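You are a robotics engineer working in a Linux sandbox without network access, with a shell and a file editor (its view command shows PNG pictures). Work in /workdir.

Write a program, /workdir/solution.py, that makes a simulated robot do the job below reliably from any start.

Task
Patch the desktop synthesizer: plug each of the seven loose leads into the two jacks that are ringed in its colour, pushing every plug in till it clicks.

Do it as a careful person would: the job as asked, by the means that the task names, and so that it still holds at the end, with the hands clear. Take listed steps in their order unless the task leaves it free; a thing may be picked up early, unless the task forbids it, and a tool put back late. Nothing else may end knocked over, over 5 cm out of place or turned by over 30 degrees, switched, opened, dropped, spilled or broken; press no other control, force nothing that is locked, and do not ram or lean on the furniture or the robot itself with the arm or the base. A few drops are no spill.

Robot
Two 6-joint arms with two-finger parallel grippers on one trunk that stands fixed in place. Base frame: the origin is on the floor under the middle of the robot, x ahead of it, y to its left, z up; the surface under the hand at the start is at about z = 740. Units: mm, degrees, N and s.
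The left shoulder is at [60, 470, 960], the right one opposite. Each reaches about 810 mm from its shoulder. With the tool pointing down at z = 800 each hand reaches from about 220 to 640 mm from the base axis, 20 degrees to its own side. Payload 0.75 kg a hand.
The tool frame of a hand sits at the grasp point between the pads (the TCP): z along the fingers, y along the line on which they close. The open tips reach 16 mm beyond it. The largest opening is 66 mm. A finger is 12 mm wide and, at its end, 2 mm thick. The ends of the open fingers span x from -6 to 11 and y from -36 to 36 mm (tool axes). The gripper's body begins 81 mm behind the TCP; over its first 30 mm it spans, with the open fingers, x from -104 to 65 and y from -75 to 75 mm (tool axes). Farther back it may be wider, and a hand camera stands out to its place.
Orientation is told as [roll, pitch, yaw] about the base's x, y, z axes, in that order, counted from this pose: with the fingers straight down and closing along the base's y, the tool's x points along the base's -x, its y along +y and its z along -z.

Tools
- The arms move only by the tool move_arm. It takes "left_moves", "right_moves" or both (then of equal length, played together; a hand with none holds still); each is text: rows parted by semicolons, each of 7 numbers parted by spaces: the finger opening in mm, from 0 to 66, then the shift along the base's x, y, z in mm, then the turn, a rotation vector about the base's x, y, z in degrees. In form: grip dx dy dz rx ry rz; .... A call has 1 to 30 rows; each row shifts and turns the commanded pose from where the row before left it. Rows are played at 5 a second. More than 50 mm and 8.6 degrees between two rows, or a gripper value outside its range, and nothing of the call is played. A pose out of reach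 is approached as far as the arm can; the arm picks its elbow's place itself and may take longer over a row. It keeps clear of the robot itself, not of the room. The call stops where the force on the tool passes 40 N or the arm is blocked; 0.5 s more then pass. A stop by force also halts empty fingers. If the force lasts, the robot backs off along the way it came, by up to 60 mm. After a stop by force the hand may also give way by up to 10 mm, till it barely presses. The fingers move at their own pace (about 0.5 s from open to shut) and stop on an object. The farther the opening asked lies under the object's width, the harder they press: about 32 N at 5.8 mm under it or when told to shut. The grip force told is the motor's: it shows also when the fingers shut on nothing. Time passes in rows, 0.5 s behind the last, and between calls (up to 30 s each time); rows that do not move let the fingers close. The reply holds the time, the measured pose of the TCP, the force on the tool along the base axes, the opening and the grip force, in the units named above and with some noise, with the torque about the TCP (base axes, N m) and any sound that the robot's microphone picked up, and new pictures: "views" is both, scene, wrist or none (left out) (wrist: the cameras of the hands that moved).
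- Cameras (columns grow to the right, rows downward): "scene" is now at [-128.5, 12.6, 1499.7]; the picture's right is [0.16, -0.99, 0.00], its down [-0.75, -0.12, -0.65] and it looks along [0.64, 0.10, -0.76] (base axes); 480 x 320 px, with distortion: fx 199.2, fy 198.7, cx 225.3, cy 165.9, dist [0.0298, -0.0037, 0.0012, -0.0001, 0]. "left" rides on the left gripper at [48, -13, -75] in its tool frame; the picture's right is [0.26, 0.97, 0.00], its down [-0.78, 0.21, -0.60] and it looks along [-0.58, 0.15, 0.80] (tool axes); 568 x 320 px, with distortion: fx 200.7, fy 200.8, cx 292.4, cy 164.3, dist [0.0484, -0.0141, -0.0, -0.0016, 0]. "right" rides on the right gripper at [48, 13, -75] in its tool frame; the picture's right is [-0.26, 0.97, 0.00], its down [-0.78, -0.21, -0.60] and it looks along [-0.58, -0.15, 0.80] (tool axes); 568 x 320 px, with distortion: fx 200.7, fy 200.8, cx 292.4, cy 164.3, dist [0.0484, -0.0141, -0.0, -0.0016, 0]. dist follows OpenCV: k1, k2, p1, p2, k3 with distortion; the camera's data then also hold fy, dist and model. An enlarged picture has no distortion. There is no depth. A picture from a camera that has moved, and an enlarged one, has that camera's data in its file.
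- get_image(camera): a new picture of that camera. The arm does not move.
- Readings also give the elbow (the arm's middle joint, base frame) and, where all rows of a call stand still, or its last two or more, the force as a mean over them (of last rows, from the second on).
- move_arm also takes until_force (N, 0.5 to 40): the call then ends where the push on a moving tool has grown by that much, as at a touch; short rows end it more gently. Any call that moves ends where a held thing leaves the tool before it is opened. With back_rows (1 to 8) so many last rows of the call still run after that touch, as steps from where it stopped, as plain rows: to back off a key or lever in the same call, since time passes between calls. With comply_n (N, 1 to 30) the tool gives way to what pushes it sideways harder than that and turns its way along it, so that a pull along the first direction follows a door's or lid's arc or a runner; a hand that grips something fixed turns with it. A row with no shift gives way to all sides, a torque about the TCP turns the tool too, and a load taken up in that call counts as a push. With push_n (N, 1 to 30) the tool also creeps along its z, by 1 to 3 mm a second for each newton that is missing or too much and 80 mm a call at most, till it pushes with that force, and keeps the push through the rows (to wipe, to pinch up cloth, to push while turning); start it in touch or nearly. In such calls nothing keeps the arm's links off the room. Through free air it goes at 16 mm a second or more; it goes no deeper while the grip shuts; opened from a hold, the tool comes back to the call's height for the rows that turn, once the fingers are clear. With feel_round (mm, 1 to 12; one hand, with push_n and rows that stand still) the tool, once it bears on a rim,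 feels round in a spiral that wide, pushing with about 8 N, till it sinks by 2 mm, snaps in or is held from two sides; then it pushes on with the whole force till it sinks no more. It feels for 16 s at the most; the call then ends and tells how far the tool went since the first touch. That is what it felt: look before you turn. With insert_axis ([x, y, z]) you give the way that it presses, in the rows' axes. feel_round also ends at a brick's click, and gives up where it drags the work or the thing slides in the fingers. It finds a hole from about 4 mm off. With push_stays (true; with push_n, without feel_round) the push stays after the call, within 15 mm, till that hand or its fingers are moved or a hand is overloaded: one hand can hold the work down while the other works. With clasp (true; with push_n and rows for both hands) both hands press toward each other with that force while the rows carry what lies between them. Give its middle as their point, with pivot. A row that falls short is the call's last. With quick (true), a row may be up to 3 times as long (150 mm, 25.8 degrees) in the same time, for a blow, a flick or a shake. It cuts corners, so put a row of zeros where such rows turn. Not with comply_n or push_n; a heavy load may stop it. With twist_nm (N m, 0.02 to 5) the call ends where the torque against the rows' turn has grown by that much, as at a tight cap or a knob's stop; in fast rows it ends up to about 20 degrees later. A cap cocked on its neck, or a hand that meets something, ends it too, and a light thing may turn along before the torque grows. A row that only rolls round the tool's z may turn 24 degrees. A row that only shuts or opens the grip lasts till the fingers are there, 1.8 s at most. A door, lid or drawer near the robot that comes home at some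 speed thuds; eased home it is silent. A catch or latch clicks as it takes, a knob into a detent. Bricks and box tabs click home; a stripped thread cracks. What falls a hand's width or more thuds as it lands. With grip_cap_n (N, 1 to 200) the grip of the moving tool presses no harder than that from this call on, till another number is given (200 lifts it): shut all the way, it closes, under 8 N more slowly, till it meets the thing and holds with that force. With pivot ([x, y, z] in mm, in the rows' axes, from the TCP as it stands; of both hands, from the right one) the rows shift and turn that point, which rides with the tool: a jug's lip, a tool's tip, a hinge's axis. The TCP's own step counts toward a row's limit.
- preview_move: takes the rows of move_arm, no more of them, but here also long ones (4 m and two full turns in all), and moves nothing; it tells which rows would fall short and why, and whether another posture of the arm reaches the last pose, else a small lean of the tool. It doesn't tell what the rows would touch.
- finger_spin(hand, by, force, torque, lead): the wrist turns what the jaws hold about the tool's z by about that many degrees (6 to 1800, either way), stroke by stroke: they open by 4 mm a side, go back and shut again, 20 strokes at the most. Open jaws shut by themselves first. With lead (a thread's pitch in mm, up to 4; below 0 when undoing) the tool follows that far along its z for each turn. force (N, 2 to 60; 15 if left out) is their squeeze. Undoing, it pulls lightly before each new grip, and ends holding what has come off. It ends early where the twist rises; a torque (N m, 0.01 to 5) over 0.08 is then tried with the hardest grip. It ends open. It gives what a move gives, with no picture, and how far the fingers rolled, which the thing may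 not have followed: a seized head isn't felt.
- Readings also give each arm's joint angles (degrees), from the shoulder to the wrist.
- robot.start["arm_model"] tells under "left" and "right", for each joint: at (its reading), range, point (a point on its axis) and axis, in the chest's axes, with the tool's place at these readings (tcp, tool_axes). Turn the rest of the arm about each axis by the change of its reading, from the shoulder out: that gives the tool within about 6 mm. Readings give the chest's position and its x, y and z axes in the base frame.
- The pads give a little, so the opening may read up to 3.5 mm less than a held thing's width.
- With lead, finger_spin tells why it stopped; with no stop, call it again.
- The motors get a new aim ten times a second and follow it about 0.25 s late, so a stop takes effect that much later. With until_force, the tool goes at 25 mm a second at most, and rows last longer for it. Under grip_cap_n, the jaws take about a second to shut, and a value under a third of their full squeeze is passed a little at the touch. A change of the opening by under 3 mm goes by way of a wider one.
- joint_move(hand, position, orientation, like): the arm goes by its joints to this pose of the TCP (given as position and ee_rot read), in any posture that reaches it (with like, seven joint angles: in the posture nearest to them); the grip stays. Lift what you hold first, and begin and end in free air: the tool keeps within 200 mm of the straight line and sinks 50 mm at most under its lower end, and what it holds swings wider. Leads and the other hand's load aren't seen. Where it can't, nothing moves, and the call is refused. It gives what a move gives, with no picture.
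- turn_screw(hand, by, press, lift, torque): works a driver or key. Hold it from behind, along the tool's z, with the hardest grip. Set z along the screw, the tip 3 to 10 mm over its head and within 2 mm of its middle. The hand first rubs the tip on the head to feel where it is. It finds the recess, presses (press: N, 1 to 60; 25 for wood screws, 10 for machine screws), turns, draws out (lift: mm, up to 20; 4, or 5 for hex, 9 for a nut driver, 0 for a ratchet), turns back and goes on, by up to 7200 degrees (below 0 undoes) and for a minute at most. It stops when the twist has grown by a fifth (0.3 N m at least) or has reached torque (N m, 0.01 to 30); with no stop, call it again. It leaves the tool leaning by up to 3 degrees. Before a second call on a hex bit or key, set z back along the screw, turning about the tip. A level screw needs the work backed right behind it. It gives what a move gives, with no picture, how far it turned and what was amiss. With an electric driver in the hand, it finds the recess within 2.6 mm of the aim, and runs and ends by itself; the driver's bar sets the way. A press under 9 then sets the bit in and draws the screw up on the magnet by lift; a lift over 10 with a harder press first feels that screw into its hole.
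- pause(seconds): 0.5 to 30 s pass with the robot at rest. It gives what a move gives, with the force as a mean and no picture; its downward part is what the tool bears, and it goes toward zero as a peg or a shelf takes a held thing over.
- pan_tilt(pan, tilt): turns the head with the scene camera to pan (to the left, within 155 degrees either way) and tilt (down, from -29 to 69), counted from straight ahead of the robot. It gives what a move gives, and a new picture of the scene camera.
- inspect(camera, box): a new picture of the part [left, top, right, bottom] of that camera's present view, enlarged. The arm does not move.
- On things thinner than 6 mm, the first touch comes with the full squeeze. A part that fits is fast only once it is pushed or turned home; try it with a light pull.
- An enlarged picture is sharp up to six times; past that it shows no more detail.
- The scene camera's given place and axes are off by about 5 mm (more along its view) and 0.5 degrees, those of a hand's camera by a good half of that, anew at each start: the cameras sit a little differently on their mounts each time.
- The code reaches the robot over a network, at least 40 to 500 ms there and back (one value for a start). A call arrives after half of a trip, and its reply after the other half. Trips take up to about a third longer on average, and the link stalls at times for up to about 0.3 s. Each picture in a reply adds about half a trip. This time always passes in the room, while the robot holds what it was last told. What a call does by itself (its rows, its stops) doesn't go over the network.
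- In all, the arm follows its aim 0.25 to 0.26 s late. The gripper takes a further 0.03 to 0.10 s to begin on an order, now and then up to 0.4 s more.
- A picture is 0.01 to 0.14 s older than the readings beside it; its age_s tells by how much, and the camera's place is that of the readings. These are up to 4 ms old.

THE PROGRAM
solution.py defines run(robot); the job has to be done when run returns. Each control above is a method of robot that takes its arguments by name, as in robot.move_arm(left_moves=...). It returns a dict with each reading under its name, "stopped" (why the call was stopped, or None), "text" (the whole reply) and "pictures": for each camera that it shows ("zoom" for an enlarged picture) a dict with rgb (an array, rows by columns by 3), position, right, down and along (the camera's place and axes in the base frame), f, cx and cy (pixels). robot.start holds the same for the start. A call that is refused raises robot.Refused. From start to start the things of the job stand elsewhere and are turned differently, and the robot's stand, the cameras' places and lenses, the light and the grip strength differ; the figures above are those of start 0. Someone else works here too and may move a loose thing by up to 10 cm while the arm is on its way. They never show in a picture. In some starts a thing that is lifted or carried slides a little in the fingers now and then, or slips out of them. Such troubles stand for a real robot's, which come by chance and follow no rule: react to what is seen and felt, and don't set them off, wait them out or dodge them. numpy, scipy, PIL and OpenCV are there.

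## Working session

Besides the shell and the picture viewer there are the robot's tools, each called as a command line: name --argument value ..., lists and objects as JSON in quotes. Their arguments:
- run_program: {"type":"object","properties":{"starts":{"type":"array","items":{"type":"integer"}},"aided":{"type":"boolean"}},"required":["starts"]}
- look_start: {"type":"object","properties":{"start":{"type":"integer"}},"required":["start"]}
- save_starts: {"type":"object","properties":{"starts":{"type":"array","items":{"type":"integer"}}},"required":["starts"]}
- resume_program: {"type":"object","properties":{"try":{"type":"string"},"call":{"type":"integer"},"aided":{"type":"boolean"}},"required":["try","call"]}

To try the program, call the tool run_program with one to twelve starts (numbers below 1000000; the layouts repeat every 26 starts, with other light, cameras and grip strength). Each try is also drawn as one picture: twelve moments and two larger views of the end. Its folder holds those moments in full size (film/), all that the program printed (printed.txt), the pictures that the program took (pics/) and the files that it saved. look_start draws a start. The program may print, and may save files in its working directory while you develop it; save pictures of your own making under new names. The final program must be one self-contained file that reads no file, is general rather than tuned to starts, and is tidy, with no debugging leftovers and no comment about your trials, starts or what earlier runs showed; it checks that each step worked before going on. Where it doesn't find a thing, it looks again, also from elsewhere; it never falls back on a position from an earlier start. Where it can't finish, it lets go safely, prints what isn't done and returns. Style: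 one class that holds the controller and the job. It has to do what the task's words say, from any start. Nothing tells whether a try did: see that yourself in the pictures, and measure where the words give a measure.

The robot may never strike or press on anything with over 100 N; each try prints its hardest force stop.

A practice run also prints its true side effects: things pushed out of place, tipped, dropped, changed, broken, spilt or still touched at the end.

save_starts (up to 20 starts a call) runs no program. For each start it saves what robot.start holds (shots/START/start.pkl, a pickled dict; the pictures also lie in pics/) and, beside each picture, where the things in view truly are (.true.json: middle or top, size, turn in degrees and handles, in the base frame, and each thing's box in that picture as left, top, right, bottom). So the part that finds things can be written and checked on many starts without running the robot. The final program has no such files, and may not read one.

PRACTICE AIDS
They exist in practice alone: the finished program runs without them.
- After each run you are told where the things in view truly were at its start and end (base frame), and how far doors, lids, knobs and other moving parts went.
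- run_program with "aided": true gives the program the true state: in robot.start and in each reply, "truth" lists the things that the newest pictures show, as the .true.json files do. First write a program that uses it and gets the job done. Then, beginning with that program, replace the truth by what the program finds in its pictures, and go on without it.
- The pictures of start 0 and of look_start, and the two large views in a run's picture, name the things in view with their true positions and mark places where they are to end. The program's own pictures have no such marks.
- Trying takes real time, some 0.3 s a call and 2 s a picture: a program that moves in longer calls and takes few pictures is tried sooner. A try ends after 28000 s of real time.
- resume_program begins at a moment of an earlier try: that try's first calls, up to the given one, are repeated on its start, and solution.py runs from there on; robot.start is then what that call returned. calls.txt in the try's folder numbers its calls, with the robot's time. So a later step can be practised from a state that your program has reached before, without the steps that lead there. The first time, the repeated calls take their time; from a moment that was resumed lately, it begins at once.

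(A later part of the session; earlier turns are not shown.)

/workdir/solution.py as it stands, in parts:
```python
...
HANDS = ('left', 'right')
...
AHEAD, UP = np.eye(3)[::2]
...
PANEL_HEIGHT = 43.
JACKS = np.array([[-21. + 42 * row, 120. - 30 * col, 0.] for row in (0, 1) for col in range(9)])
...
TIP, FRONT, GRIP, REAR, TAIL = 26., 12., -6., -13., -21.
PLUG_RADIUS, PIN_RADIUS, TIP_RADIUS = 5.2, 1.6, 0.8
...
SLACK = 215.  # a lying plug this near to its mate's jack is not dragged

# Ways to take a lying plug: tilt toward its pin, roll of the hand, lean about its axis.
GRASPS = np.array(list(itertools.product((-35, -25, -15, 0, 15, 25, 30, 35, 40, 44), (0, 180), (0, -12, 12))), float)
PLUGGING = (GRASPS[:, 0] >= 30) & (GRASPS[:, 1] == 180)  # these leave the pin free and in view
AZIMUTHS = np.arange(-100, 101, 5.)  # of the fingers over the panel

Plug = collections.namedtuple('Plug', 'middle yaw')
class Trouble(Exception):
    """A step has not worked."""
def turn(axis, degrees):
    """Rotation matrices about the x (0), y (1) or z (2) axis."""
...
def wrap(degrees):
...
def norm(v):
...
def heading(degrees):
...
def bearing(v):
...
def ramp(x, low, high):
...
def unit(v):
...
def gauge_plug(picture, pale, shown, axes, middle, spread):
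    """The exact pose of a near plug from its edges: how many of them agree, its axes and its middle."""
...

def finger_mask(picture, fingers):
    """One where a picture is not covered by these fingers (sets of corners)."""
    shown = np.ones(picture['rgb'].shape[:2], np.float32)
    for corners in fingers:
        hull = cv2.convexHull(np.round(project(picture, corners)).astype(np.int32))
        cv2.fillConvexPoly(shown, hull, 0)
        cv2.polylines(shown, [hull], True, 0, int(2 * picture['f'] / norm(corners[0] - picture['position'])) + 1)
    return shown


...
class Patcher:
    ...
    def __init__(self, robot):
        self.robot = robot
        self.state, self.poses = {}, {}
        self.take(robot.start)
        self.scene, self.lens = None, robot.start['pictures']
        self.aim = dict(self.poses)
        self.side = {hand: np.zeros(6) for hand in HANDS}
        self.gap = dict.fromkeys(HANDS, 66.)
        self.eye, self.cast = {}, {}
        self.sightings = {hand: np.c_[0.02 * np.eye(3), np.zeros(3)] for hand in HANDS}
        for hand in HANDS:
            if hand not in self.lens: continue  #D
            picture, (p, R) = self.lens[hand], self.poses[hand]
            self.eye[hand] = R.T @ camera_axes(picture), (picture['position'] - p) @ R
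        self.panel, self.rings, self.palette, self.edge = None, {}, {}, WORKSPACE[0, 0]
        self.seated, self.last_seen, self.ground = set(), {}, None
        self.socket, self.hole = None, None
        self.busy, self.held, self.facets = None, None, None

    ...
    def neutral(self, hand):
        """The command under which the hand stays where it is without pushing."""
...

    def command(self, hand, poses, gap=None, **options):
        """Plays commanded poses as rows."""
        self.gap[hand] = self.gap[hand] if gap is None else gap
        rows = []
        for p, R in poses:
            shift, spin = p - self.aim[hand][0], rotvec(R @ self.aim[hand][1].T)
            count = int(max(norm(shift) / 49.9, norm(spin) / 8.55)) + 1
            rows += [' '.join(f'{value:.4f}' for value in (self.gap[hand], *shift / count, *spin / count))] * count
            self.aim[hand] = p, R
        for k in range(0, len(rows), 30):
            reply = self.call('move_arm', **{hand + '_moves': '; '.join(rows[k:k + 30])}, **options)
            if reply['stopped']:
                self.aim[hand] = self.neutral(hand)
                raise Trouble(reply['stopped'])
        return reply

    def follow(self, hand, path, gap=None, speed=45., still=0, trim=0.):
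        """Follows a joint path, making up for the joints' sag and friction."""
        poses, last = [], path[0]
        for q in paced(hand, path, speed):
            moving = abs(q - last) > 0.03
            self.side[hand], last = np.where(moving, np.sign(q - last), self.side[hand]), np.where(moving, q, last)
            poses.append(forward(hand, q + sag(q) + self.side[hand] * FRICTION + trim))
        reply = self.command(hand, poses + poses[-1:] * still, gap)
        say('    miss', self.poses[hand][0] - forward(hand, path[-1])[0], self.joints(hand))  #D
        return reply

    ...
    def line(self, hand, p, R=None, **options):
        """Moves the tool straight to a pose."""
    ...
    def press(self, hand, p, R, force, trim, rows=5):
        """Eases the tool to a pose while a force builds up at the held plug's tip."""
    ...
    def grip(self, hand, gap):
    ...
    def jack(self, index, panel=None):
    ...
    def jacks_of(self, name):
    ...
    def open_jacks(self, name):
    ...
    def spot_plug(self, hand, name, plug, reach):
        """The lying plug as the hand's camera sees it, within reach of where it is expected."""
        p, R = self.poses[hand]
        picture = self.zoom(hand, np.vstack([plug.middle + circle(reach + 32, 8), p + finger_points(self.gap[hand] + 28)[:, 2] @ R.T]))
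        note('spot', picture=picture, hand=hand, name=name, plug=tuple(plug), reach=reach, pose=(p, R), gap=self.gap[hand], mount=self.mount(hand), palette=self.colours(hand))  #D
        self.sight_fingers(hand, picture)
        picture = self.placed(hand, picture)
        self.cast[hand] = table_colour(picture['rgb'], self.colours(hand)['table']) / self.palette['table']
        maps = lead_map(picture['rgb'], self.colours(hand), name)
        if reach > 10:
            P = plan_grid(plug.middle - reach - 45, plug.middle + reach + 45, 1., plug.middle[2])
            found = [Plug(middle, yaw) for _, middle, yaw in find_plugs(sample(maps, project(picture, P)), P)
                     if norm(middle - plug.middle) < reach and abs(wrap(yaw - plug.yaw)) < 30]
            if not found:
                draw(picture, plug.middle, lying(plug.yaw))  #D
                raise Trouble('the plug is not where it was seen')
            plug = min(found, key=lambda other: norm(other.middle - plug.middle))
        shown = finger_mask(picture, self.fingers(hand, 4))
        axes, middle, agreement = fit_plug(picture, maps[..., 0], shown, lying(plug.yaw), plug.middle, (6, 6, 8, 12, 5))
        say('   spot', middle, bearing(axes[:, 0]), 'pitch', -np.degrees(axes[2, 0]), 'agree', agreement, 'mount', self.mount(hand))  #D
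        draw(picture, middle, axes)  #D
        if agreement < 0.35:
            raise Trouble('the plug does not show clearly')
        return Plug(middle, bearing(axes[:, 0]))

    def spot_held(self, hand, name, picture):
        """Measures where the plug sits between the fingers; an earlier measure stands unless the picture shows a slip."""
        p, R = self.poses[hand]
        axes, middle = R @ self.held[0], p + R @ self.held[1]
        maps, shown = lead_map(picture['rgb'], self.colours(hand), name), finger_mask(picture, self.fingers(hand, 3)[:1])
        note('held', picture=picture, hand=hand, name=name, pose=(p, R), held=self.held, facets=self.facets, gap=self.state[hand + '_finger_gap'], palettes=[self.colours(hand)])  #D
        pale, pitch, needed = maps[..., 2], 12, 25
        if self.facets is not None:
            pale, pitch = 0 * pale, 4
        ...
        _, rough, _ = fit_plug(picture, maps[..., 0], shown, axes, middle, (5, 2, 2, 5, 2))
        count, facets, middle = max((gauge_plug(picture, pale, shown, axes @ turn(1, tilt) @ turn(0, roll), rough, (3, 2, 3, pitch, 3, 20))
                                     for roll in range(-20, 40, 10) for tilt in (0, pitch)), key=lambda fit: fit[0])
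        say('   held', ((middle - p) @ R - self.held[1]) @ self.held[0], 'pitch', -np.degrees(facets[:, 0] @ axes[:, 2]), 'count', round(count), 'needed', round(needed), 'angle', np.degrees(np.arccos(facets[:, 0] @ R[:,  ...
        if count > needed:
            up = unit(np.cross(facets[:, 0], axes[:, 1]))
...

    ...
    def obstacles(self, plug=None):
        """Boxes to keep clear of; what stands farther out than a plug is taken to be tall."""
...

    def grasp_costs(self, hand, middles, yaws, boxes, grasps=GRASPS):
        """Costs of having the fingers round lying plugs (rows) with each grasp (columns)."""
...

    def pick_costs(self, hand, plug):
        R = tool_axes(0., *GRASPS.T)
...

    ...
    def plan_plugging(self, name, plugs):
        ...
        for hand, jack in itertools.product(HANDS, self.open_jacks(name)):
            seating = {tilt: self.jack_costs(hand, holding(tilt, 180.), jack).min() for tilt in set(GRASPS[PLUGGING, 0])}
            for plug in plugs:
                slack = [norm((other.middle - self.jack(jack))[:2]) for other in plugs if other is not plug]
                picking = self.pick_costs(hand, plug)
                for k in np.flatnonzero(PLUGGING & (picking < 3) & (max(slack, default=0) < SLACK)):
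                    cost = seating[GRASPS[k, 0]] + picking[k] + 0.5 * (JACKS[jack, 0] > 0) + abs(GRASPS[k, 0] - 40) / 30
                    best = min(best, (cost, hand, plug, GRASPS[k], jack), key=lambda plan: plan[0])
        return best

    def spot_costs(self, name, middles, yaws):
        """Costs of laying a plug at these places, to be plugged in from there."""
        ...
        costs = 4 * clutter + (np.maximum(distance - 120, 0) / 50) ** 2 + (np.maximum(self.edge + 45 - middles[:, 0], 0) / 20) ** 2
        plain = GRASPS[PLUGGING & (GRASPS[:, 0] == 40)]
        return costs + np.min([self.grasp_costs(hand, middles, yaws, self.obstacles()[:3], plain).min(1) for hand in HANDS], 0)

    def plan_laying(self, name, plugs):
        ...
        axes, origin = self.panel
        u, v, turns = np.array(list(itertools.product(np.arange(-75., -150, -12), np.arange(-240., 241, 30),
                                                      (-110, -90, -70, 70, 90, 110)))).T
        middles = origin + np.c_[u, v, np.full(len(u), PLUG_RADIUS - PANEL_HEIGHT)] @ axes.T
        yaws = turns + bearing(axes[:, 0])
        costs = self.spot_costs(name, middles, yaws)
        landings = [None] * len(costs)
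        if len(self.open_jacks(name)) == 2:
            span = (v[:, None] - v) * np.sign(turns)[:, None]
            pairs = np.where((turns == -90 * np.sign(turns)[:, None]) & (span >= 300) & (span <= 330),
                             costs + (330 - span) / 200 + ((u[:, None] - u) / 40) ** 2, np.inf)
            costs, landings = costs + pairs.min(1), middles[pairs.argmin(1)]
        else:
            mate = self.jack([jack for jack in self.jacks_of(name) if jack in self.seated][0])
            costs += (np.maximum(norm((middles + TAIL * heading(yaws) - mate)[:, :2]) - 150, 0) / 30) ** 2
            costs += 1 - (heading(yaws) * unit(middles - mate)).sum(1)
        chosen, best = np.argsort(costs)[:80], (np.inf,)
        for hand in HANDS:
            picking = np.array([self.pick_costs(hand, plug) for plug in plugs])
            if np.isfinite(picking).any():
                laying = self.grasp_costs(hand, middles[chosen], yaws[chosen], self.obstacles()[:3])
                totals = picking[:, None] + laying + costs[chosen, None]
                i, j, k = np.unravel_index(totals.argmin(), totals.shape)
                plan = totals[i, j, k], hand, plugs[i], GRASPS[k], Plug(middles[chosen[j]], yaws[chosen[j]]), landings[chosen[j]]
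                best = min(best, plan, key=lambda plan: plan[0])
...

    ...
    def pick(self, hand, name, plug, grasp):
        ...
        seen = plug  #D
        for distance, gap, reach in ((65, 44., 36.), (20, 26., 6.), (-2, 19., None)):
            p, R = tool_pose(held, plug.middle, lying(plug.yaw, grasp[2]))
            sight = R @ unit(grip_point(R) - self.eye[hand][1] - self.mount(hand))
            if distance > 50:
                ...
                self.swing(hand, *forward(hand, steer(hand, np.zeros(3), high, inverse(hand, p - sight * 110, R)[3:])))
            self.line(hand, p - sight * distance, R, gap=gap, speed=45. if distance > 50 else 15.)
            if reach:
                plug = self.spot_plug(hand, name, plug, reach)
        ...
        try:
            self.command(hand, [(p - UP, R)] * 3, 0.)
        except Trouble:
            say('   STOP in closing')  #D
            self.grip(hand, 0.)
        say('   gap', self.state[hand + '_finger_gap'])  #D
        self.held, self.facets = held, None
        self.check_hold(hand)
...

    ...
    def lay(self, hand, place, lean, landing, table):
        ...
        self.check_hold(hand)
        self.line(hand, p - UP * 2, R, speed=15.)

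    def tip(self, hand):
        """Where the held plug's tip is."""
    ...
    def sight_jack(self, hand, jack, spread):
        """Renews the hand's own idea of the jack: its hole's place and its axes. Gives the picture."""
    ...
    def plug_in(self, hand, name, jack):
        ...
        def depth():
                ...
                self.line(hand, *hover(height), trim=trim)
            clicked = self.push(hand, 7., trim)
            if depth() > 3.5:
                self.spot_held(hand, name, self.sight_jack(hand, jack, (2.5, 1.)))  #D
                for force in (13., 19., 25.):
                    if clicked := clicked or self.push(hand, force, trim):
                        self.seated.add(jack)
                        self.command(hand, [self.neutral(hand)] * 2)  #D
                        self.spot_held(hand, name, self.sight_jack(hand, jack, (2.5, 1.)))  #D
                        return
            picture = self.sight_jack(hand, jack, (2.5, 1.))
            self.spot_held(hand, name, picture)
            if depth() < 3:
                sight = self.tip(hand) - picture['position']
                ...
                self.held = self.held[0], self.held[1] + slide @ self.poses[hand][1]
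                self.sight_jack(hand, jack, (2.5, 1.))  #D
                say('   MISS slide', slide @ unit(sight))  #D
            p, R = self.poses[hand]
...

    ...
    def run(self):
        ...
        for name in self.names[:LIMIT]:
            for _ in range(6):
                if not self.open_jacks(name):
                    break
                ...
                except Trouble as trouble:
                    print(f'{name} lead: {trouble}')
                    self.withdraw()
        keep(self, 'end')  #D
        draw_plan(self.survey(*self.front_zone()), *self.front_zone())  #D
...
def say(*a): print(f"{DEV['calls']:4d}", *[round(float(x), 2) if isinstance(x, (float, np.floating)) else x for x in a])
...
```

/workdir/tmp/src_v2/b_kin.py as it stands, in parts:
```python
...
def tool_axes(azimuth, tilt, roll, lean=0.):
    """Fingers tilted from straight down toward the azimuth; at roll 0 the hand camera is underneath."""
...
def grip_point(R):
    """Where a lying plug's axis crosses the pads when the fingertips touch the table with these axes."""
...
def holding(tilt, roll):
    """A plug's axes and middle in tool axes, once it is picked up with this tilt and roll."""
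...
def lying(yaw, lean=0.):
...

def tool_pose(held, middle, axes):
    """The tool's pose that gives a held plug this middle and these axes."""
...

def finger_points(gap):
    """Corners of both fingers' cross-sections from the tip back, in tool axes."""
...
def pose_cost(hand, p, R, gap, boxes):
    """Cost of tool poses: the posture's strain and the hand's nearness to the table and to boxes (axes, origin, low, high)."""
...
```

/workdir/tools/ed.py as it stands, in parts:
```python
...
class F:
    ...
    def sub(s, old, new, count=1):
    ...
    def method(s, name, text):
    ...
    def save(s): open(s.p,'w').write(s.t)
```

```bash
cd /workdir && grep -v "seen\|panel \| miss " runs/024_start7/out.txt | cut -c1-170 | head -120
```

```text
  13 == blue t=4.4 real=11 seated=[]
  16  plugging 0.13 ['right', Plug(middle=array([313.7, -52.6, 745.2]), yaw=90.0), array([ 40., 180.,   0.]), 3]
  19    spot [304.7 -52.5 743.8] 96.67 pitch 15.88 agree 0.94 mount [0. 0. 0.]
  21    spot [301.  -48.2 743.6] 96.52 pitch 14.32 agree 0.96 mount [ 1.2 -1.   1.7]
  22    offset [-12.6   4.5  -1.6] touch [ 1.7 -0.1  1.9] [-5.0, -9.0, 11.6]
  23    gap 10.5
  24    held [-1.7 -0.   0.4] pitch 0.98 count 63 needed 25 angle 49.03 
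  26    tip [ -2.3 -40.7  47.5] slant 4.26
  26    azimuth 65.0 oblique 23.46 glide [-0.3 -0.9  1. ]
  29    tip [-2.7 -7.8  8.2] slant 0.42
  29    held [-0.1 -0.1  0.3] pitch -1.74 count 45 needed 54 angle 50.76 
  33    push 7.0 [-0.5 -1.2 -6.3] [3.8, 4.2, 3.2]
  34    tip [-0.3 -0.9 -6.5] slant 1.34
  34    held [ 5.8 -0.2 -6.4] pitch -0.56 count 38 needed 55 angle 49.57 
  35    push 13.0 [ -1.4  -4.2 -12.4] [2.4, 1.6, 11.2]
  36    heard snap move_arm
  36    push 19.0 [ -1.6  -5.8 -14.1] [4.2, 3.7, 20.5]
  38    tip [ -1.4  -5.2 -14. ] slant 3.72
  38    held [ 1.9  1.7 -1.4] pitch -5.82 count 32 needed 42 angle 54.89 
  41 == blue t=42.7 real=68 seated=[3]
  43  plugging inf []
  43  laying 2.3 ['right', Plug(middle=array([370.4, -48.6, 745.2]), yaw=110.0), array([-25.,   0., -12.]), Plug(middle=array([ 342. , -188.5,  745.2]), yaw=-85.5), None]
  46    spot [359.6 -44.  743.5] 112.89 pitch 7.84 agree 0.92 mount [ 0.9 -1.1  2.2]
  48    spot [361.2 -43.  745.4] 114.5 pitch 1.62 agree 0.95 mount [ 0.8 -1.2  2.3]
  49    offset [-9.3  5.7  0.2] touch [-0.1  0.1  5.1] [-9.4, -15.0, 12.9]
  50    gap 9.2
  51    held [ 0.9 -1.2 -7. ] pitch -0.06 count 47 needed 25 angle 115.06 
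  56 == blue t=66.6 real=98 seated=[3]
  58  plugging inf []
  58  laying 0.83 ['right', Plug(middle=array([ 362.9, -168.6,  745.2]), yaw=-120.22416819555689), array([-15.,   0.,   0.]), Plug(middle=array([ 356.4, -217.5,  745.2]),
  61    spot [ 349.  -171.1  741.2] -104.39 pitch 10.28 agree 0.82 mount [ 0.7 -1.1  2.6]
  63    spot [ 347.3 -167.1  743.3] -105.12 pitch 9.85 agree 0.89 mount [ 0.7 -1.1  2.6]
  64    offset [-15.5   1.5  -1.9] touch [ 0.7 -0.9  2.8] [-1.6, -4.5, 19.1]
  65    gap 10.5
  66    held [-2.5 -0.2  2.8] pitch 17.4 count 50 needed 25 angle 87.32 
  71 == blue t=87.2 real=122 seated=[3]
  73  plugging inf []
  73  laying 0.5 ['right', Plug(middle=array([ 366. , -213.3,  745.2]), yaw=-106.40274470416753), array([-35.,   0.,   0.]), Plug(middle=array([ 330.1, -189.5,  745.2]), 
  76    spot [ 354.1 -211.4  741.2] -90.73 pitch -5.34 agree 0.9 mount [ 0.7 -1.1  2.7]
  78    spot [ 351.5 -209.2  744.6] -93.13 pitch 3.82 agree 0.76 mount [ 0.7 -1.1  2.8]
  79    offset [-14.5   4.1  -0.6] touch [-0.6 -1.1  1. ] [-2.0, -7.2, 15.4]
  80    gap 10.5
  81    held [-1.9 -0.1  1. ] pitch 10.11 count 57 needed 25 angle 114.83 
  86 == blue t=106.6 real=144 seated=[3]
  88  plugging inf []
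  88  laying 0.3 ['right', Plug(middle=array([ 343.6, -184.1,  745.2]), yaw=-109.99999999999999), array([  0., 180.,   0.]), Plug(middle=array([339.9,  -8.1, 745.2]), yaw
  91    spot [ 331.7 -180.   745.4] -103.55 pitch -3.23 agree 0.9 mount [ 0.6 -1.1  2.9]
  93    spot [ 333.2 -179.4  745.8] -104.02 pitch -4.13 agree 0.92 mount [ 0.6 -1.1  2.9]
  94    offset [-10.4   4.7   0.6] touch [-0.8 -0.1 -0.5] [-8.2, -9.4, 11.2]
  95    gap 9.2
  96    held [2.  0.1 2.3] pitch 12.25 count 51 needed 25 angle 77.66 
 101 == blue t=129.7 real=176 seated=[3]
 103  plugging inf []
 103  laying 0.67 ['right', Plug(middle=array([354. , -17.5, 745.2]), yaw=119.99999999999999), array([-15.,   0., -12.]), Plug(middle=array([ 342. , -188.5,  745.2]), yaw
 106    spot [341.6 -13.  743.4] 124.71 pitch 7.89 agree 0.91 mount [ 0.6 -1.1  2.9]
 108    spot [343.  -12.  745.8] 123.62 pitch 10.39 agree 0.94 mount [ 0.6 -1.1  2.9]
 109    offset [-11.    5.6   0.6] touch [ 0.6 -0.3  3.9] [-6.5, -15.0, 12.1]
 110    gap 9.2
 111    held [ 0.2 -0.5 -2.5] pitch 9.01 count 49 needed 25 angle 95.95 
 116 == green t=154.3 real=205 seated=[3]
 119  plugging inf []
 119  laying 0.53 ['right', Plug(middle=array([ 442.4, -344.9,  745.2]), yaw=-170.0), array([-35.,   0.,  12.]), Plug(middle=array([ 358.7, -247.4,  745.2]), yaw=-85.5), 
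 122    spot [ 432.  -342.3  744.1] -162.37 pitch -5.54 agree 0.93 mount [ 0.6 -1.1  2.9]
 124    spot [ 431.5 -338.1  742.4] -162.06 pitch -2.54 agree 0.96 mount [ 0.6 -1.1  2.9]
green lead: stopped in row 3 (right hand): the force on the tool passed its limit at 40 N (the readings are from after the stop); the commanded pose is now the measured o
 127 == green t=169.0 real=217 seated=[3]
 129  plugging inf []
 129  laying 0.53 ['right', Plug(middle=array([ 441.6, -346. ,  745.2]), yaw=-170.0), array([-35.,   0.,  12.]), Plug(middle=array([ 358.7, -247.4,  745.2]), yaw=-85.5), 
 132    spot [ 432.  -342.4  744.1] -162.03 pitch -3.62 agree 0.93 mount [ 0.7 -1.1  2.8]
 134    spot [ 431.8 -338.6  742.2] -161.89 pitch -2.69 agree 0.96 mount [ 0.7 -1.1  2.8]
green lead: stopped in row 3 (right hand): the force on the tool passed its limit at 40 N (the readings are from after the stop); the commanded pose is now the measured o
 137 == green t=183.7 real=228 seated=[3]
 139  plugging inf []
 139  laying 0.56 ['right', Plug(middle=array([ 444. , -346. ,  745.2]), yaw=-168.21783681825636), array([-35.,   0.,  12.]), Plug(middle=array([ 358.7, -247.4,  745.2]),
 142    spot [ 432.7 -343.7  744.3] -161.52 pitch -4.99 agree 0.92 mount [ 0.6 -1.1  2.9]
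 144    spot [ 432.2 -339.3  742.1] -161.23 pitch -2.34 agree 0.95 mount [ 0.6 -1.1  2.9]
green lead: stopped in row 3 (right hand): the force on the tool passed its limit at 40 N (the readings are from after the stop); the commanded pose is now the measured o
 147 == green t=198.1 real=241 seated=[3]
 149  plugging inf []
 149  laying 0.55 ['right', Plug(middle=array([ 444.4, -346. ,  745.2]), yaw=-169.67013040112846), array([-35.,   0.,  12.]), Plug(middle=array([ 358.7, -247.4,  745.2]),
 152    spot [ 433.3 -343.6  744.4] -161.5 pitch -4.55 agree 0.92 mount [ 0.6 -1.1  2.9]
 154    spot [ 432.4 -339.4  742.3] -161.28 pitch -3.03 agree 0.95 mount [ 0.6 -1.1  2.9]
green lead: stopped in row 3 (right hand): the force on the tool passed its limit at 40 N (the readings are from after the stop); the commanded pose is now the measured o
 157 == green t=212.6 real=254 seated=[3]
 159  plugging inf []
 159  laying 0.6 ['right', Plug(middle=array([ 450.8, -384.1,  745.2]), yaw=-169.99999999999997), array([-35.,   0.,  12.]), Plug(middle=array([ 358.7, -247.4,  745.2]), 
 162    spot [ 440.8 -381.1  744.6] -162.18 pitch -4.45 agree 0.93 mount [ 0.6 -1.1  2.9]
 164    spot [ 440.1 -376.8  742.7] -162.06 pitch -2.57 agree 0.96 mount [ 0.6 -1.1  2.9]
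 165    offset [-10.7   7.4  -2.5] touch [1.3 0.4 4.6] [-18.9, -6.6, 28.7]
 166    gap 9.2
 167    held [0.9 0.3 0.1] pitch 0.17 count 53 needed 25 angle 124.83 
 175 == green t=248.5 real=311 seated=[3]
 177  plugging 0.72 ['right', Plug(middle=array([320.2,  19.2, 745.2]), yaw=70.0), array([ 35., 180.,  12.]), 5]
 180    spot [309.7  21.2 738.4] 81.36 pitch 7.91 agree 0.88 mount [ 0.6 -1.1  2.9]
 182    spot [307.3  23.5 740.9] 79.02 pitch 0.4 agree 0.9 mount [ 0.6 -1.1  2.9]
 183    offset [-12.9   4.2  -4.3] touch [ 5.7 -0.2  6.8] [-1.2, -8.7, 15.6]
 184    gap 9.2
 185    held [-1.7  0.1 -2.4] pitch 2.75 count 59 needed 25 angle 52.25 
 187    tip [-28.5 -13.6  44.1] slant 4.13
 187    azimuth 15.0 oblique -21.26 glide [-0.9 -0.2  1. ]
 190    tip [-8.  -2.7  8. ] slant 0.12
 190    held [-0.2 -0.1  0.5] pitch 1.2 count 37 needed 44 angle 51.04 
 194    push 7.0 [ 2.1  1.1 -2.3] [-3.4, -2.3, 13.4]
 195    tip [ 1.5  0.4 -5.8] slant 0.49
 195    held [ 7.5  0.6 -2.3] pitch -0.95 count 30 needed 41 angle 53.19 
 199    tip [-7.7 -1.   7.9] slant 0.02
 199    held [-0.2 -0.   0.4] pitch -3.61 count 39 needed 44 angle 55.86 
 203    push 7.0 [-0.2 -0.7 -4.5] [3.2, 3.0, 4.0]
 204    tip [ 0.2 -0.3 -4.1] slant 0.38
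 204    held [ 1.2  0.6 -3.6] pitch -4.27 count 39 needed 41 angle 56.53 
 205    push 13.0 [ -3.2  -1.4 -10.3] [4.6, 5.7, 11.1]
 206    heard snap move_arm
 206    push 19.0 [ -5.1  -1.8 -13.5] [4.3, 5.2, 19.4]
 208    tip [ -4.6  -1.1 -13.3] slant 2.27
 208    held [ 3.4  3.1 -1.1] pitch 6.96 count 27 needed 34 angle 45.27 
 211 == end t=293.2 real=426 seated=[3, 5]
```

```bash
cd /workdir && cat > tmp/e1.py <<'E'
exec(open('/workdir/tools/ed.py').read())
A=F('a_math')
A.sub('''# Ways to take a lying plug: tilt toward its pin, roll of the hand, lean about its axis.
GRASPS = np.array(list(itertools.product((-35, -25, -15, 0, 15, 25, 30, 35, 40, 44), (0, 180), (0, -12, 12))), float)
PLUGGING = (GRASPS[:, 0] >= 30) & (GRASPS[:, 1] == 180)  # these leave the pin free and in view
''','''# Ways to take a lying plug: tilt toward its pin, roll of the hand, lean about its axis, and skew that shutting takes out.
MOVING = np.array(list(itertools.product((-35, -25, -15, 0, 15, 25, 35), (0, 180), (0, -12, 12), (0,))), float)
PLUGGING = np.array(list(itertools.product((30, 35, 40, 44), (180,), (0, -12, 12), range(-36, 37, 12))), float)
''')
A.save()
B=F('b_kin') if 'def tool_pose' in open('/workdir/src/b_kin.py').read() else F('a_math')
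B.sub('''def finger_points(gap):''','''def grasp_pose(middle, yaw, grasp):
    """The tool's pose with the open fingers round a lying plug."""
    tilt, roll, lean, skew = grasp.T
    return tool_pose(holding(tilt, roll), middle + GRIP * (heading(yaw) - heading(yaw + skew)), lying(yaw + skew, lean))


def finger_points(gap):''')
B.save()
C=F('c_see')
C.sub('''def finger_mask(''','''def match_plug(picture, pale, shown, axes, middle, pitch):
    """The best gauging of a plug whose roll is unknown and whose pitch is known only to so many degrees."""
    return max((gauge_plug(picture, pale, shown, axes @ turn(1, tilt) @ turn(0, roll), middle, (3, 2, 4, pitch, 3, 20))
                for roll in range(-20, 40, 10) for tilt in (0, pitch)), key=lambda fit: fit[0])


def finger_mask(''')
C.save()
D=F('d_job')
D.sub("""        count, facets, middle = max((gauge_plug(picture, pale, shown, axes @ turn(1, tilt) @ turn(0, roll), rough, (3, 2, 3, pitch, 3, 20))
                                     for roll in range(-20, 40, 10) for tilt in (0, pitch)), key=lambda fit: fit[0])
""","""        count, facets, middle = match_plug(picture, pale, shown, axes, rough, pitch)
""")
D.sub("""            raise Trouble('the plug does not show clearly')
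        return Plug(middle, bearing(axes[:, 0]))""","""            raise Trouble('the plug does not show clearly')
        if reach <= 10:
            count, facets, exact = match_plug(picture, maps[..., 2], shown, lying(bearing(axes[:, 0])), middle, 12)
            say('   exact', (exact - middle) @ axes, 'pitch', -np.degrees(facets[2, 0]), 'count', round(count))  #D
            if count > 30:
                axes, middle = facets, exact
        return Plug(middle, bearing(axes[:, 0]))""")
D.method('grasp_costs','''
    def grasp_costs(self, hand, middles, yaws, boxes, grasps):
        """Costs of having the fingers round lying plugs (rows) with each grasp (columns)."""
        lean, skew = abs(grasps[:, 2:].T)
        return pose_cost(hand, *grasp_pose(middles[:, None], yaws[:, None], grasps), 24., boxes) + lean * (12 + skew) / 720 + (skew / 36) ** 2
''')
D.method('pick_costs','''
    def pick_costs(self, hand, plug, grasps):
        R = tool_axes(0., *grasps.T[:3])
        sight = (R @ unit(grip_point(R) - self.eye[hand][1])[..., None])[..., 0]
        costs = self.grasp_costs(hand, plug.middle[None], np.array([plug.yaw]), self.obstacles(plug), grasps)[0]
        return costs + ramp(np.degrees(np.arccos(-sight[:, 2])), 25, 60) ** 2 * 3 + self.whim(len(grasps))

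    def whim(self, count):
        """Chance costs that grow with the setbacks, so that a failed step is tried another way."""
        return self.random.uniform(0, 0.5 * self.setbacks, count)
''')
D.sub("""for tilt in set(GRASPS[PLUGGING, 0])}""","""for tilt in set(PLUGGING[:, 0])}""")
D.sub("""                picking = self.pick_costs(hand, plug)
                for k in np.flatnonzero(PLUGGING & (picking < 3) & (max(slack, default=0) < SLACK)):
                    cost = seating[GRASPS[k, 0]] + picking[k] + 0.5 * (JACKS[jack, 0] > 0) + abs(GRASPS[k, 0] - 40) / 30
                    best = min(best, (cost, hand, plug, GRASPS[k], jack), key=lambda plan: plan[0])
""","""                for grasp, picking in zip(PLUGGING, self.pick_costs(hand, plug, PLUGGING)):
                    if picking < 3 and max(slack, default=0) < SLACK:
                        cost = seating[grasp[0]] + picking + 0.5 * (JACKS[jack, 0] > 0) + abs(grasp[0] - 40) / 30
                        best = min(best, (cost, hand, plug, grasp, jack), key=lambda plan: plan[0])
""")
D.sub("""        plain = GRASPS[PLUGGING & (GRASPS[:, 0] == 40)]
        return costs + np.min([self.grasp_costs(hand, middles, yaws, self.obstacles()[:3], plain).min(1) for hand in HANDS], 0)""",
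"""        grasps = PLUGGING[(PLUGGING[:, 0] == 40) & ((PLUGGING[:, 2] == 0) | (PLUGGING[:, 3] == 0))]
        costs += np.min([self.grasp_costs(hand, middles, yaws, self.obstacles()[:3], grasps).min(1) for hand in HANDS], 0)
        return costs + self.whim(len(costs))""")
D.sub("""        u, v, turns = np.array(list(itertools.product(np.arange(-75., -150, -12), np.arange(-240., 241, 30),
                                                      (-110, -90, -70, 70, 90, 110)))).T
        middles = origin + np.c_[u, v, np.full(len(u), PLUG_RADIUS - PANEL_HEIGHT)] @ axes.T
        yaws = turns + bearing(axes[:, 0])
        costs = self.spot_costs(name, middles, yaws)
        landings = [None] * len(costs)
        if len(self.open_jacks(name)) == 2:
            span = (v[:, None] - v) * np.sign(turns)[:, None]
            pairs = np.where((turns == -90 * np.sign(turns)[:, None]) & (span >= 300) & (span <= 330),
                             costs + (330 - span) / 200 + ((u[:, None] - u) / 40) ** 2, np.inf)
            costs, landings = costs + pairs.min(1), middles[pairs.argmin(1)]
        else:
            mate = self.jack([jack for jack in self.jacks_of(name) if jack in self.seated][0])
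            costs += (np.maximum(norm((middles + TAIL * heading(yaws) - mate)[:, :2]) - 150, 0) / 30) ** 2
            costs += 1 - (heading(yaws) * unit(middles - mate)).sum(1)
""","""        u, v, turns = np.array(list(itertools.product(np.arange(-75., -150, -12), np.arange(-300., 301, 30), (-90, 90)))).T
        middles = origin + np.c_[u, v, np.full(len(u), PLUG_RADIUS - PANEL_HEIGHT)] @ axes.T
        yaws, landings = turns + bearing(axes[:, 0]), [None] * len(u)
        if len(self.open_jacks(name)) == 2:
            costs, span = self.spot_costs(name, middles, yaws), (v[:, None] - v) * np.sign(turns)[:, None]
            pairs = np.where((turns == -turns[:, None]) & (span >= 300) & (span <= 330),
                             costs + (330 - span) / 200 + ((u[:, None] - u) / 40) ** 2, np.inf)
            costs, landings = costs + pairs.min(1), middles[pairs.argmin(1)]
        else:  # the cable turns the plug to point away from its seated mate
            away = (middles - self.jack([jack for jack in self.jacks_of(name) if jack in self.seated][0]))[:, :2]
            swing = wrap(bearing(away) - yaws)
            costs = self.spot_costs(name, middles, yaws + swing) + (np.maximum(norm(away) - 185, 0) / 20) ** 2 + (swing / 60) ** 2
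            yaws = yaws + swing / 2
""")
D.sub("chosen, best = np.argsort(costs)[:80], (np.inf,)","chosen, best = np.argsort(costs)[:50], (np.inf,)")
D.sub("np.array([self.pick_costs(hand, plug) for plug in plugs])","np.array([self.pick_costs(hand, plug, MOVING) for plug in plugs])")
D.sub("yaws[chosen], self.obstacles()[:3])","yaws[chosen], self.obstacles()[:3], MOVING)")
D.sub("plugs[i], GRASPS[k], Plug(","plugs[i], MOVING[k], Plug(")
D.sub("""        for distance, gap, reach in ((65, 44., 36.), (20, 26., 6.), (-2, 19., None)):
            p, R = tool_pose(held, plug.middle, lying(plug.yaw, grasp[2]))
""","""        wide = 0.45 * abs(grasp[3])
        for distance, gap, reach in ((65, 44., 36.), (20, 26 + wide, 6.), (-1.5, 19 + wide, None)):
            p, R = grasp_pose(plug.middle, plug.yaw, grasp)
""")
D.sub("""            self.line(hand, p - sight * distance, R, gap=gap, speed=45. if distance > 50 else 15.)
""","""            self.line(hand, p - sight * distance, R, gap=gap, speed=45. if distance > 50 else 15. if reach else 9., touch=not reach)
""")
D.sub("""        try:
            self.command(hand, [(p - UP, R)] * 3, 0.)
        except Trouble:
            say('   STOP in closing')  #D
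            self.grip(hand, 0.)
""","""        if self.command(hand, [(p - UP, R)] * 3, 0., touch=True)['stopped']:
            self.grip(hand, 0.)
""")
D.sub('''    def command(self, hand, poses, gap=None, **options):
        """Plays commanded poses as rows."""''','''    def command(self, hand, poses, gap=None, touch=False):
        """Plays commanded poses as rows; a stop is a trouble unless a touch is expected."""''')
D.sub("""'; '.join(rows[k:k + 30])}, **options)""","""'; '.join(rows[k:k + 30])})""")
D.sub("""                self.aim[hand] = self.neutral(hand)
                raise Trouble(reply['stopped'])
        return reply""","""                self.aim[hand] = self.neutral(hand)
                say('   STOP', reply['stopped'][:90])  #D
                if touch:
                    break
                raise Trouble(reply['stopped'])
        return reply""")
D.sub("speed=45., still=0, trim=0.):","speed=45., still=0, trim=0., touch=False):")
D.sub("poses + poses[-1:] * still, gap)","poses + poses[-1:] * still, gap, touch)")
D.sub("self.line(hand, p - UP * 2, R, speed=15.)","self.line(hand, p - UP, R, speed=15., touch=True)")
D.method('push','''
    def push(self, hand, trim):
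        """Pushes the held plug down harder and harder for as long as its pin is in the hole. Tells whether it clicked."""
        p, R = self.poses[hand]
        for force in (7., 11., 15., 20., 26.):
            reply = self.press(hand, np.r_[p[:2], self.poses[hand][0][2] - 2.5], R, -force * UP, trim, rows=3)
            say('   push', force, (self.tip(hand) - self.hole) @ self.panel[0], self.state[hand + '_ft_force'])  #D
            if 'snap' in str(reply.get('heard')):
                return True
            if force > 10 and self.tip(hand)[2] > self.hole[2] - 3.5:
                break
        return False
''')
D.sub("""            clicked = self.push(hand, 7., trim)
            if depth() > 3.5:
                self.spot_held(hand, name, self.sight_jack(hand, jack, (2.5, 1.)))  #D
                for force in (13., 19., 25.):
                    if clicked := clicked or self.push(hand, force, trim):
                        self.seated.add(jack)
                        self.command(hand, [self.neutral(hand)] * 2)  #D
                        self.spot_held(hand, name, self.sight_jack(hand, jack, (2.5, 1.)))  #D
                        return
            picture = self.sight_jack(hand, jack, (2.5, 1.))
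            self.spot_held(hand, name, picture)
""","""            if self.push(hand, trim):
                self.seated.add(jack)
                return
            picture = self.sight_jack(hand, jack, (2.5, 1.))
""")
D.sub("                self.sight_jack(hand, jack, (2.5, 1.))  #D\n","")
D.sub("self.socket, self.hole = None, None","self.socket, self.hole = None, None\n        self.random, self.setbacks = np.random.default_rng(0), 0")
D.sub("""            for _ in range(6):
                if not self.open_jacks(name):""","""            self.setbacks = 0
            for _ in range(8):
                if not self.open_jacks(name):""")
D.sub("""                    print(f'{name} lead: {trouble}')
""","""                    print(f'{name} lead: {trouble}')
                    self.setbacks += 1
""")
D.save()
E
python3 tmp/e1.py && ./mk.py && grep -n "GRASPS" solution.py
```

```text
(no output)
```

run_program --starts '[0,3,5,7]'

```text
start 0: the program ran to its end; ended at 1000 s after 776 calls; force stops 12, the hardest at 59 N; side effects: none; picture: runs/025_start0/film.png
truly, at the start (base frame, mm): red jack plug middle [489.0, -483.0, 745.0], turned -162.0 degrees; red jack plug middle [479.0, -442.0, 745.0], turned -123.0 degrees; yellow bay lead middle [266.0, 320.0, 727.0]; yellow jack plug middle [347.0, 301.0, 745.0], turned -32.0 degrees; yellow jack plug middle [330.0, 264.0, 745.0], turned 157.0 degrees; green bay lead middle [554.0, -202.0, 743.0]; green jack plug middle [482.0, -256.0, 745.0], turned -172.0 degrees; green jack plug middle [466.0, -219.0, 745.0], turned -166.0 degrees; blue bay lead middle [296.0, -128.0, 744.0]; blue jack plug middle [310.0, -40.0, 745.0], turned 30.0 degrees; blue jack plug middle [347.0,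 -54.0, 745.0], turned 44.0 degrees; purple bay lead middle [440.0, 190.0, 743.0]; purple jack plug middle [510.0, 245.0, 745.0], turned 2.0 degrees; purple jack plug middle [527.0, 209.0, 745.0], turned 14.0 degrees; orange bay lead middle [300.0, 429.0, 749.0]; orange jack plug middle [386.0, 405.0, 745.0], turned -62.0 degrees
truly, at the end (base frame, mm): red bay lead middle [422.0, 61.0, 815.0]; red jack plug middle [438.0, 56.0, 792.0], turned 180.0 degrees; yellow bay lead middle [358.0, 48.0, 779.0]; yellow jack plug middle [349.0, 29.0, 748.0], turned -57.0 degrees; yellow jack plug middle [439.0, 86.0, 792.0], turned -116.0 degrees; green bay lead middle [411.0, 36.0, 811.0]; green jack plug middle [394.0, -33.0, 793.0], turned -92.0 degrees; green jack plug middle [397.0, 87.0, 792.0], turned -83.0 degrees; blue bay lead middle [449.0, -26.0, 810.0]; blue jack plug middle [436.0, -34.0, 792.0], turned -15.0 degrees; blue jack plug middle [396.0, 27.0, 792.0], turned 28.0 degrees; purple bay lead middle [355.0, -92.0, 760.0]; purple jack plug middle [358.0, -111.0, 749.0], turned 172.0 degrees; purple jack plug middle [393.0, -63.0, 792.0], turned 1.0 degrees; orange bay lead middle [336.0, -146.0, 747.0]; orange jack plug middle [371.0, -209.0, 746.0], turned -173.0 degrees
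purple lead: stopped in row 2 (right hand): the force on the tool passed its limit at 40 N (the readings are f
purple lead: no loose plug is to be seen
purple lead: no loose plug is to be seen
purple lead: no loose plug is to be seen
purple lead: no loose plug is to be seen
purple lead: no loose plug is to be seen
red lead: the plug has not clicked in
red lead: the fingers do not hold the plug
red lead: the fingers do not hold the plug
red lead: the fingers do not hold the plug
orange lead: the rings do not show clearly
orange lead: stopped in row 3 (right hand): the force on the tool passed its limit at 40 N (the readings are f
orange lead: the fingers do not hold the plug
orange lead: stopped in row 5 (right hand): the force on the tool passed its limit at 40 N (the readings are f
orange lead: the fingers do not hold the plug
orange lead: the fingers do not hold the plug
yellow lead: stopped in row 2 (left hand): the force on the tool passed its limit at 40 N (the readings are fr
yellow lead: the rings do not show clearly
yellow lead: the rings do not show clearly
yellow lead: the rings do not show clearly
yellow lead: no loose plug is to be seen
yellow lead: no loose plug is to be seen
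 774 == end t=994.5 real=2917 seated=[0, 1, 3, 5, 6, 8, 10, 11, 14, 17]

start 3: the program ran to its end; ended at 997 s after 860 calls; force stops 3, the hardest at 40 N; side effects: none; picture: runs/025_start3/film.png
truly, at the start (base frame, mm): red bay lead middle [535.0, -437.0, 743.0]; red jack plug middle [444.0, -434.0, 746.0], turned -15.0 degrees; red jack plug middle [456.0, -392.0, 745.0], turned 151.0 degrees; yellow bay lead middle [310.0, 345.0, 750.0]; yellow jack plug middle [400.0, 345.0, 745.0], turned -46.0 degrees; yellow jack plug middle [391.0, 306.0, 745.0], turned -43.0 degrees; green bay lead middle [536.0, -307.0, 750.0]; green jack plug middle [449.0, -328.0, 745.0], turned 148.0 degrees; green jack plug middle [449.0, -288.0, 745.0], turned 150.0 degrees; blue bay lead middle [294.0, 31.0, 744.0]; blue jack plug middle [330.0, 113.0, 745.0], turned 16.0 degrees; blue jack plug middle [362.0, 90.0, 745.0], turned 29.0 degrees; purple bay lead middle [370.0, 207.0, 743.0]; purple jack plug middle [457.0, 228.0, 745.0], turned -21.0 degrees; purple jack plug middle [458.0, 188.0, 745.0], turned -9.0 degrees; orange bay lead middle [291.0, 458.0, 745.0]
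truly, at the end (base frame, mm): red bay lead middle [408.0, 147.0, 780.0]; red jack plug middle [395.0, 193.0, 747.0], turned -112.0 degrees; red jack plug middle [438.0, 120.0, 792.0], turned -141.0 degrees; yellow bay lead middle [404.0, 9.0, 780.0]; yellow jack plug middle [364.0, -36.0, 746.0], turned -152.0 degrees; yellow jack plug middle [480.0, 90.0, 792.0], turned -46.0 degrees; green bay lead middle [462.0, 33.0, 809.0]; green jack plug middle [438.0, 90.0, 793.0], turned 13.0 degrees; green jack plug middle [439.0, -30.0, 792.0], turned -46.0 degrees; blue bay lead middle [443.0, -16.0, 808.0]; blue jack plug middle [438.0, 30.0, 792.0], turned -25.0 degrees; blue jack plug middle [481.0, -30.0, 792.0], turned -178.0 degrees; purple bay lead middle [445.0, -80.0, 817.0]; purple jack plug middle [481.0, -90.0, 792.0], turned -156.0 degrees; purple jack plug middle [439.0, -60.0, 792.0], turned 44.0 degrees; orange bay lead middle [467.0, -26.0, 805.0]
purple lead: the rings do not show clearly
purple lead: the rings do not show clearly
red lead: the plug has not clicked in
red lead: no loose plug is to be seen
red lead: no loose plug is to be seen
red lead: no loose plug is to be seen
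red lead: no loose plug is to be seen
red lead: no loose plug is to be seen
yellow lead: the plug has not clicked in
yellow lead: the rings do not show clearly
 856 == end t=996.0 real=2820 seated=[0, 1, 3, 5, 6, 8, 10, 12, 14, 15, 16, 17]

start 5: the program crashed; ended at 996 s after 667 calls; force stops 3, the hardest at 43 N; side effects: voice yellow lead is still touched; picture: runs/025_start5/film.png
truly, at the start (base frame, mm): red bay lead middle [388.0, -447.0, 744.0]; red jack plug middle [312.0, -495.0, 745.0], turned 162.0 degrees; red jack plug middle [299.0, -457.0, 745.0], turned 176.0 degrees; yellow bay lead middle [404.0, 297.0, 751.0]; yellow jack plug middle [486.0, 332.0, 745.0], turned -22.0 degrees; yellow jack plug middle [492.0, 293.0, 745.0], turned -41.0 degrees; green bay lead middle [485.0, -210.0, 750.0]; green jack plug middle [415.0, -266.0, 745.0], turned 173.0 degrees; green jack plug middle [398.0, -230.0, 745.0], turned 174.0 degrees; blue bay lead middle [296.0, -73.0, 744.0]; blue jack plug middle [256.0, 7.0, 745.0], turned 66.0 degrees; blue jack plug middle [295.0, 17.0, 745.0], turned 79.0 degrees; purple bay lead middle [263.0, 182.0, 743.0]; purple jack plug middle [347.0, 213.0, 745.0], turned -6.0 degrees; purple jack plug middle [353.0, 174.0, 745.0], turned 4.0 degrees; orange bay lead middle [338.0, 253.0, 748.0]
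truly, at the end (base frame, mm): red bay lead middle [373.0, 76.0, 797.0]; red jack plug middle [418.0, 42.0, 792.0], turned -128.0 degrees; yellow bay lead middle [376.0, 89.0, 799.0]; yellow jack plug middle [420.0, 72.0, 792.0], turned -118.0 degrees; yellow jack plug middle [357.0, 198.0, 747.0], turned -15.0 degrees; green bay lead middle [377.0, 10.0, 801.0]; blue bay lead middle [434.0, -18.0, 805.0]; blue jack plug middle [412.0, -48.0, 792.0], turned -125.0 degrees; purple bay lead middle [392.0, -82.0, 820.0]; purple jack plug middle [408.0, -108.0, 792.0], turned -14.0 degrees; purple jack plug middle [368.0, -75.0, 792.0], turned 59.0 degrees; orange bay lead middle [305.0, -22.0, 746.0]; orange jack plug middle [315.0, -144.0, 746.0], turned 72.0 degrees; orange jack plug middle [343.0, 107.0, 746.0], turned -172.0 degrees; white bay lead middle [380.0, -136.0, 803.0]; white jack plug middle [364.0, -135.0, 792.0], turned 44.0 degrees
Traceback (most recent call last):
  File "solution.py", line 1174, in run
    self.advance(name)
    ~~~~~~~~~~~~^^^^^^
  File "solution.py", line 1139, in advance
    self.plug_in(hand, name, jack)
    ~~~~~~~~~~~~^^^^^^^^^^^^^^^^^^
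  File "solution.py", line 1104, in plug_in
    self.sight_jack(hand, jack, (10., 2.5))
    ~~~~~~~~~~~~~~~^^^^^^^^^^^^^^^^^^^^^^^^
  File "solution.py", line 1066, in sight_jack
    self.socket, picture = self.spot_panel(hand, jack, self.socket, spread)
                           ~~~~~~~~~~~~~~~^^^^^^^^^^^^^^^^^^^^^^^^^^^^^^^^^
  File "solution.py", line 918, in spot_panel
    raise Trouble('the rings do not show clearly')
<run_path>.Trouble: the rings do not show clearly

During handling of the above exception, another exception occurred:

Traceback (most recent call last):
  File "solution.py", line 1185, in run
    Patcher(robot).run()
    ~~~~~~~~~~~~~~~~~~^^
  File "solution.py", line 1178, in run
    self.withdraw()
    ~~~~~~~~~~~~~^^
  File "solution.py", line 729, in withdraw
    self.grip(hand, 17.)
    ~~~~~~~~~^^^^^^^^^^^
  File "solution.py", line 722, in grip
    self.command(hand, [self.neutral(hand)] * 2, gap)
    ~~~~~~~~~~~~^^^^^^^^^^^^^^^^^^^^^^^^^^^^^^^^^^^^^
  File "solution.py", line 658, in command
    raise Trouble(reply['stopped'])
<run_path>.Trouble: stopped in row 2 (left hand): the force on the tool passed its limit at 40 N (the readings are from after the stop); the commanded pose is now the measured one

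start 7: the program ran to its end; ended at 770 s after 592 calls; force stops 1, the hardest at 48 N; side effects: voice orange a on the floor; picture: runs/025_start7/film.png
truly, at the start (base frame, mm): red bay lead middle [432.0, -573.0, 744.0]; red jack plug middle [342.0, -564.0, 745.0], turned 125.0 degrees; red jack plug middle [355.0, -526.0, 745.0], turned 138.0 degrees; yellow bay lead middle [457.0, 243.0, 749.0]; yellow jack plug middle [546.0, 254.0, 745.0], turned -13.0 degrees; green bay lead middle [518.0, -340.0, 750.0]; green jack plug middle [438.0, -381.0, 745.0], turned 161.0 degrees; green jack plug middle [429.0, -342.0, 745.0], turned 162.0 degrees; blue bay lead middle [324.0, -134.0, 744.0]; blue jack plug middle [305.0, -47.0, 745.0], turned 51.0 degrees; blue jack plug middle [345.0, -47.0, 745.0], turned 65.0 degrees; purple bay lead middle [358.0, 207.0, 743.0]; purple jack plug middle [439.0, 170.0, 745.0], turned -60.0 degrees; purple jack plug middle [416.0, 138.0, 745.0], turned -46.0 degrees; orange bay lead middle [342.0, 303.0, 751.0]; orange jack plug middle [412.0, 358.0, 745.0], turned -2.0 degrees
truly, at the end (base frame, mm): red bay lead middle [461.0, -38.0, 809.0]; red jack plug middle [455.0, -55.0, 792.0], turned 114.0 degrees; yellow bay lead middle [428.0, -73.0, 822.0]; yellow jack plug middle [459.0, -115.0, 793.0], turned -168.0 degrees; yellow jack plug middle [453.0, -25.0, 792.0], turned -28.0 degrees; green bay lead middle [410.0, -93.0, 812.0]; green jack plug middle [419.0, -148.0, 792.0], turned 105.0 degrees; green jack plug middle [411.0, -28.0, 792.0], turned 125.0 degrees; blue bay lead middle [461.0, -124.0, 801.0]; blue jack plug middle [415.0, -88.0, 792.0], turned 74.0 degrees; blue jack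 plug middle [461.0, -145.0, 792.0], turned -87.0 degrees; purple bay lead middle [448.0, -178.0, 815.0]; purple jack plug middle [465.0, -205.0, 792.0], turned -162.0 degrees; purple jack plug middle [421.0, -178.0, 792.0], turned 22.0 degrees; orange bay lead middle [198.0, 48.0, 52.0]; orange jack plug middle [276.0, 58.0, 12.0], turned 105.0 degrees
blue lead: the fingers do not hold the plug
white lead: the fingers do not hold the plug
white lead: the fingers do not hold the plug
orange lead: no loose plug is to be seen
orange lead: no loose plug is to be seen
orange lead: no loose plug is to be seen
orange lead: no loose plug is to be seen
orange lead: no loose plug is to be seen
orange lead: no loose plug is to be seen
orange lead: no loose plug is to be seen
 590 == end t=769.2 real=1993 seated=[0, 1, 3, 5, 6, 8, 10, 11, 13, 14, 16, 17]
```

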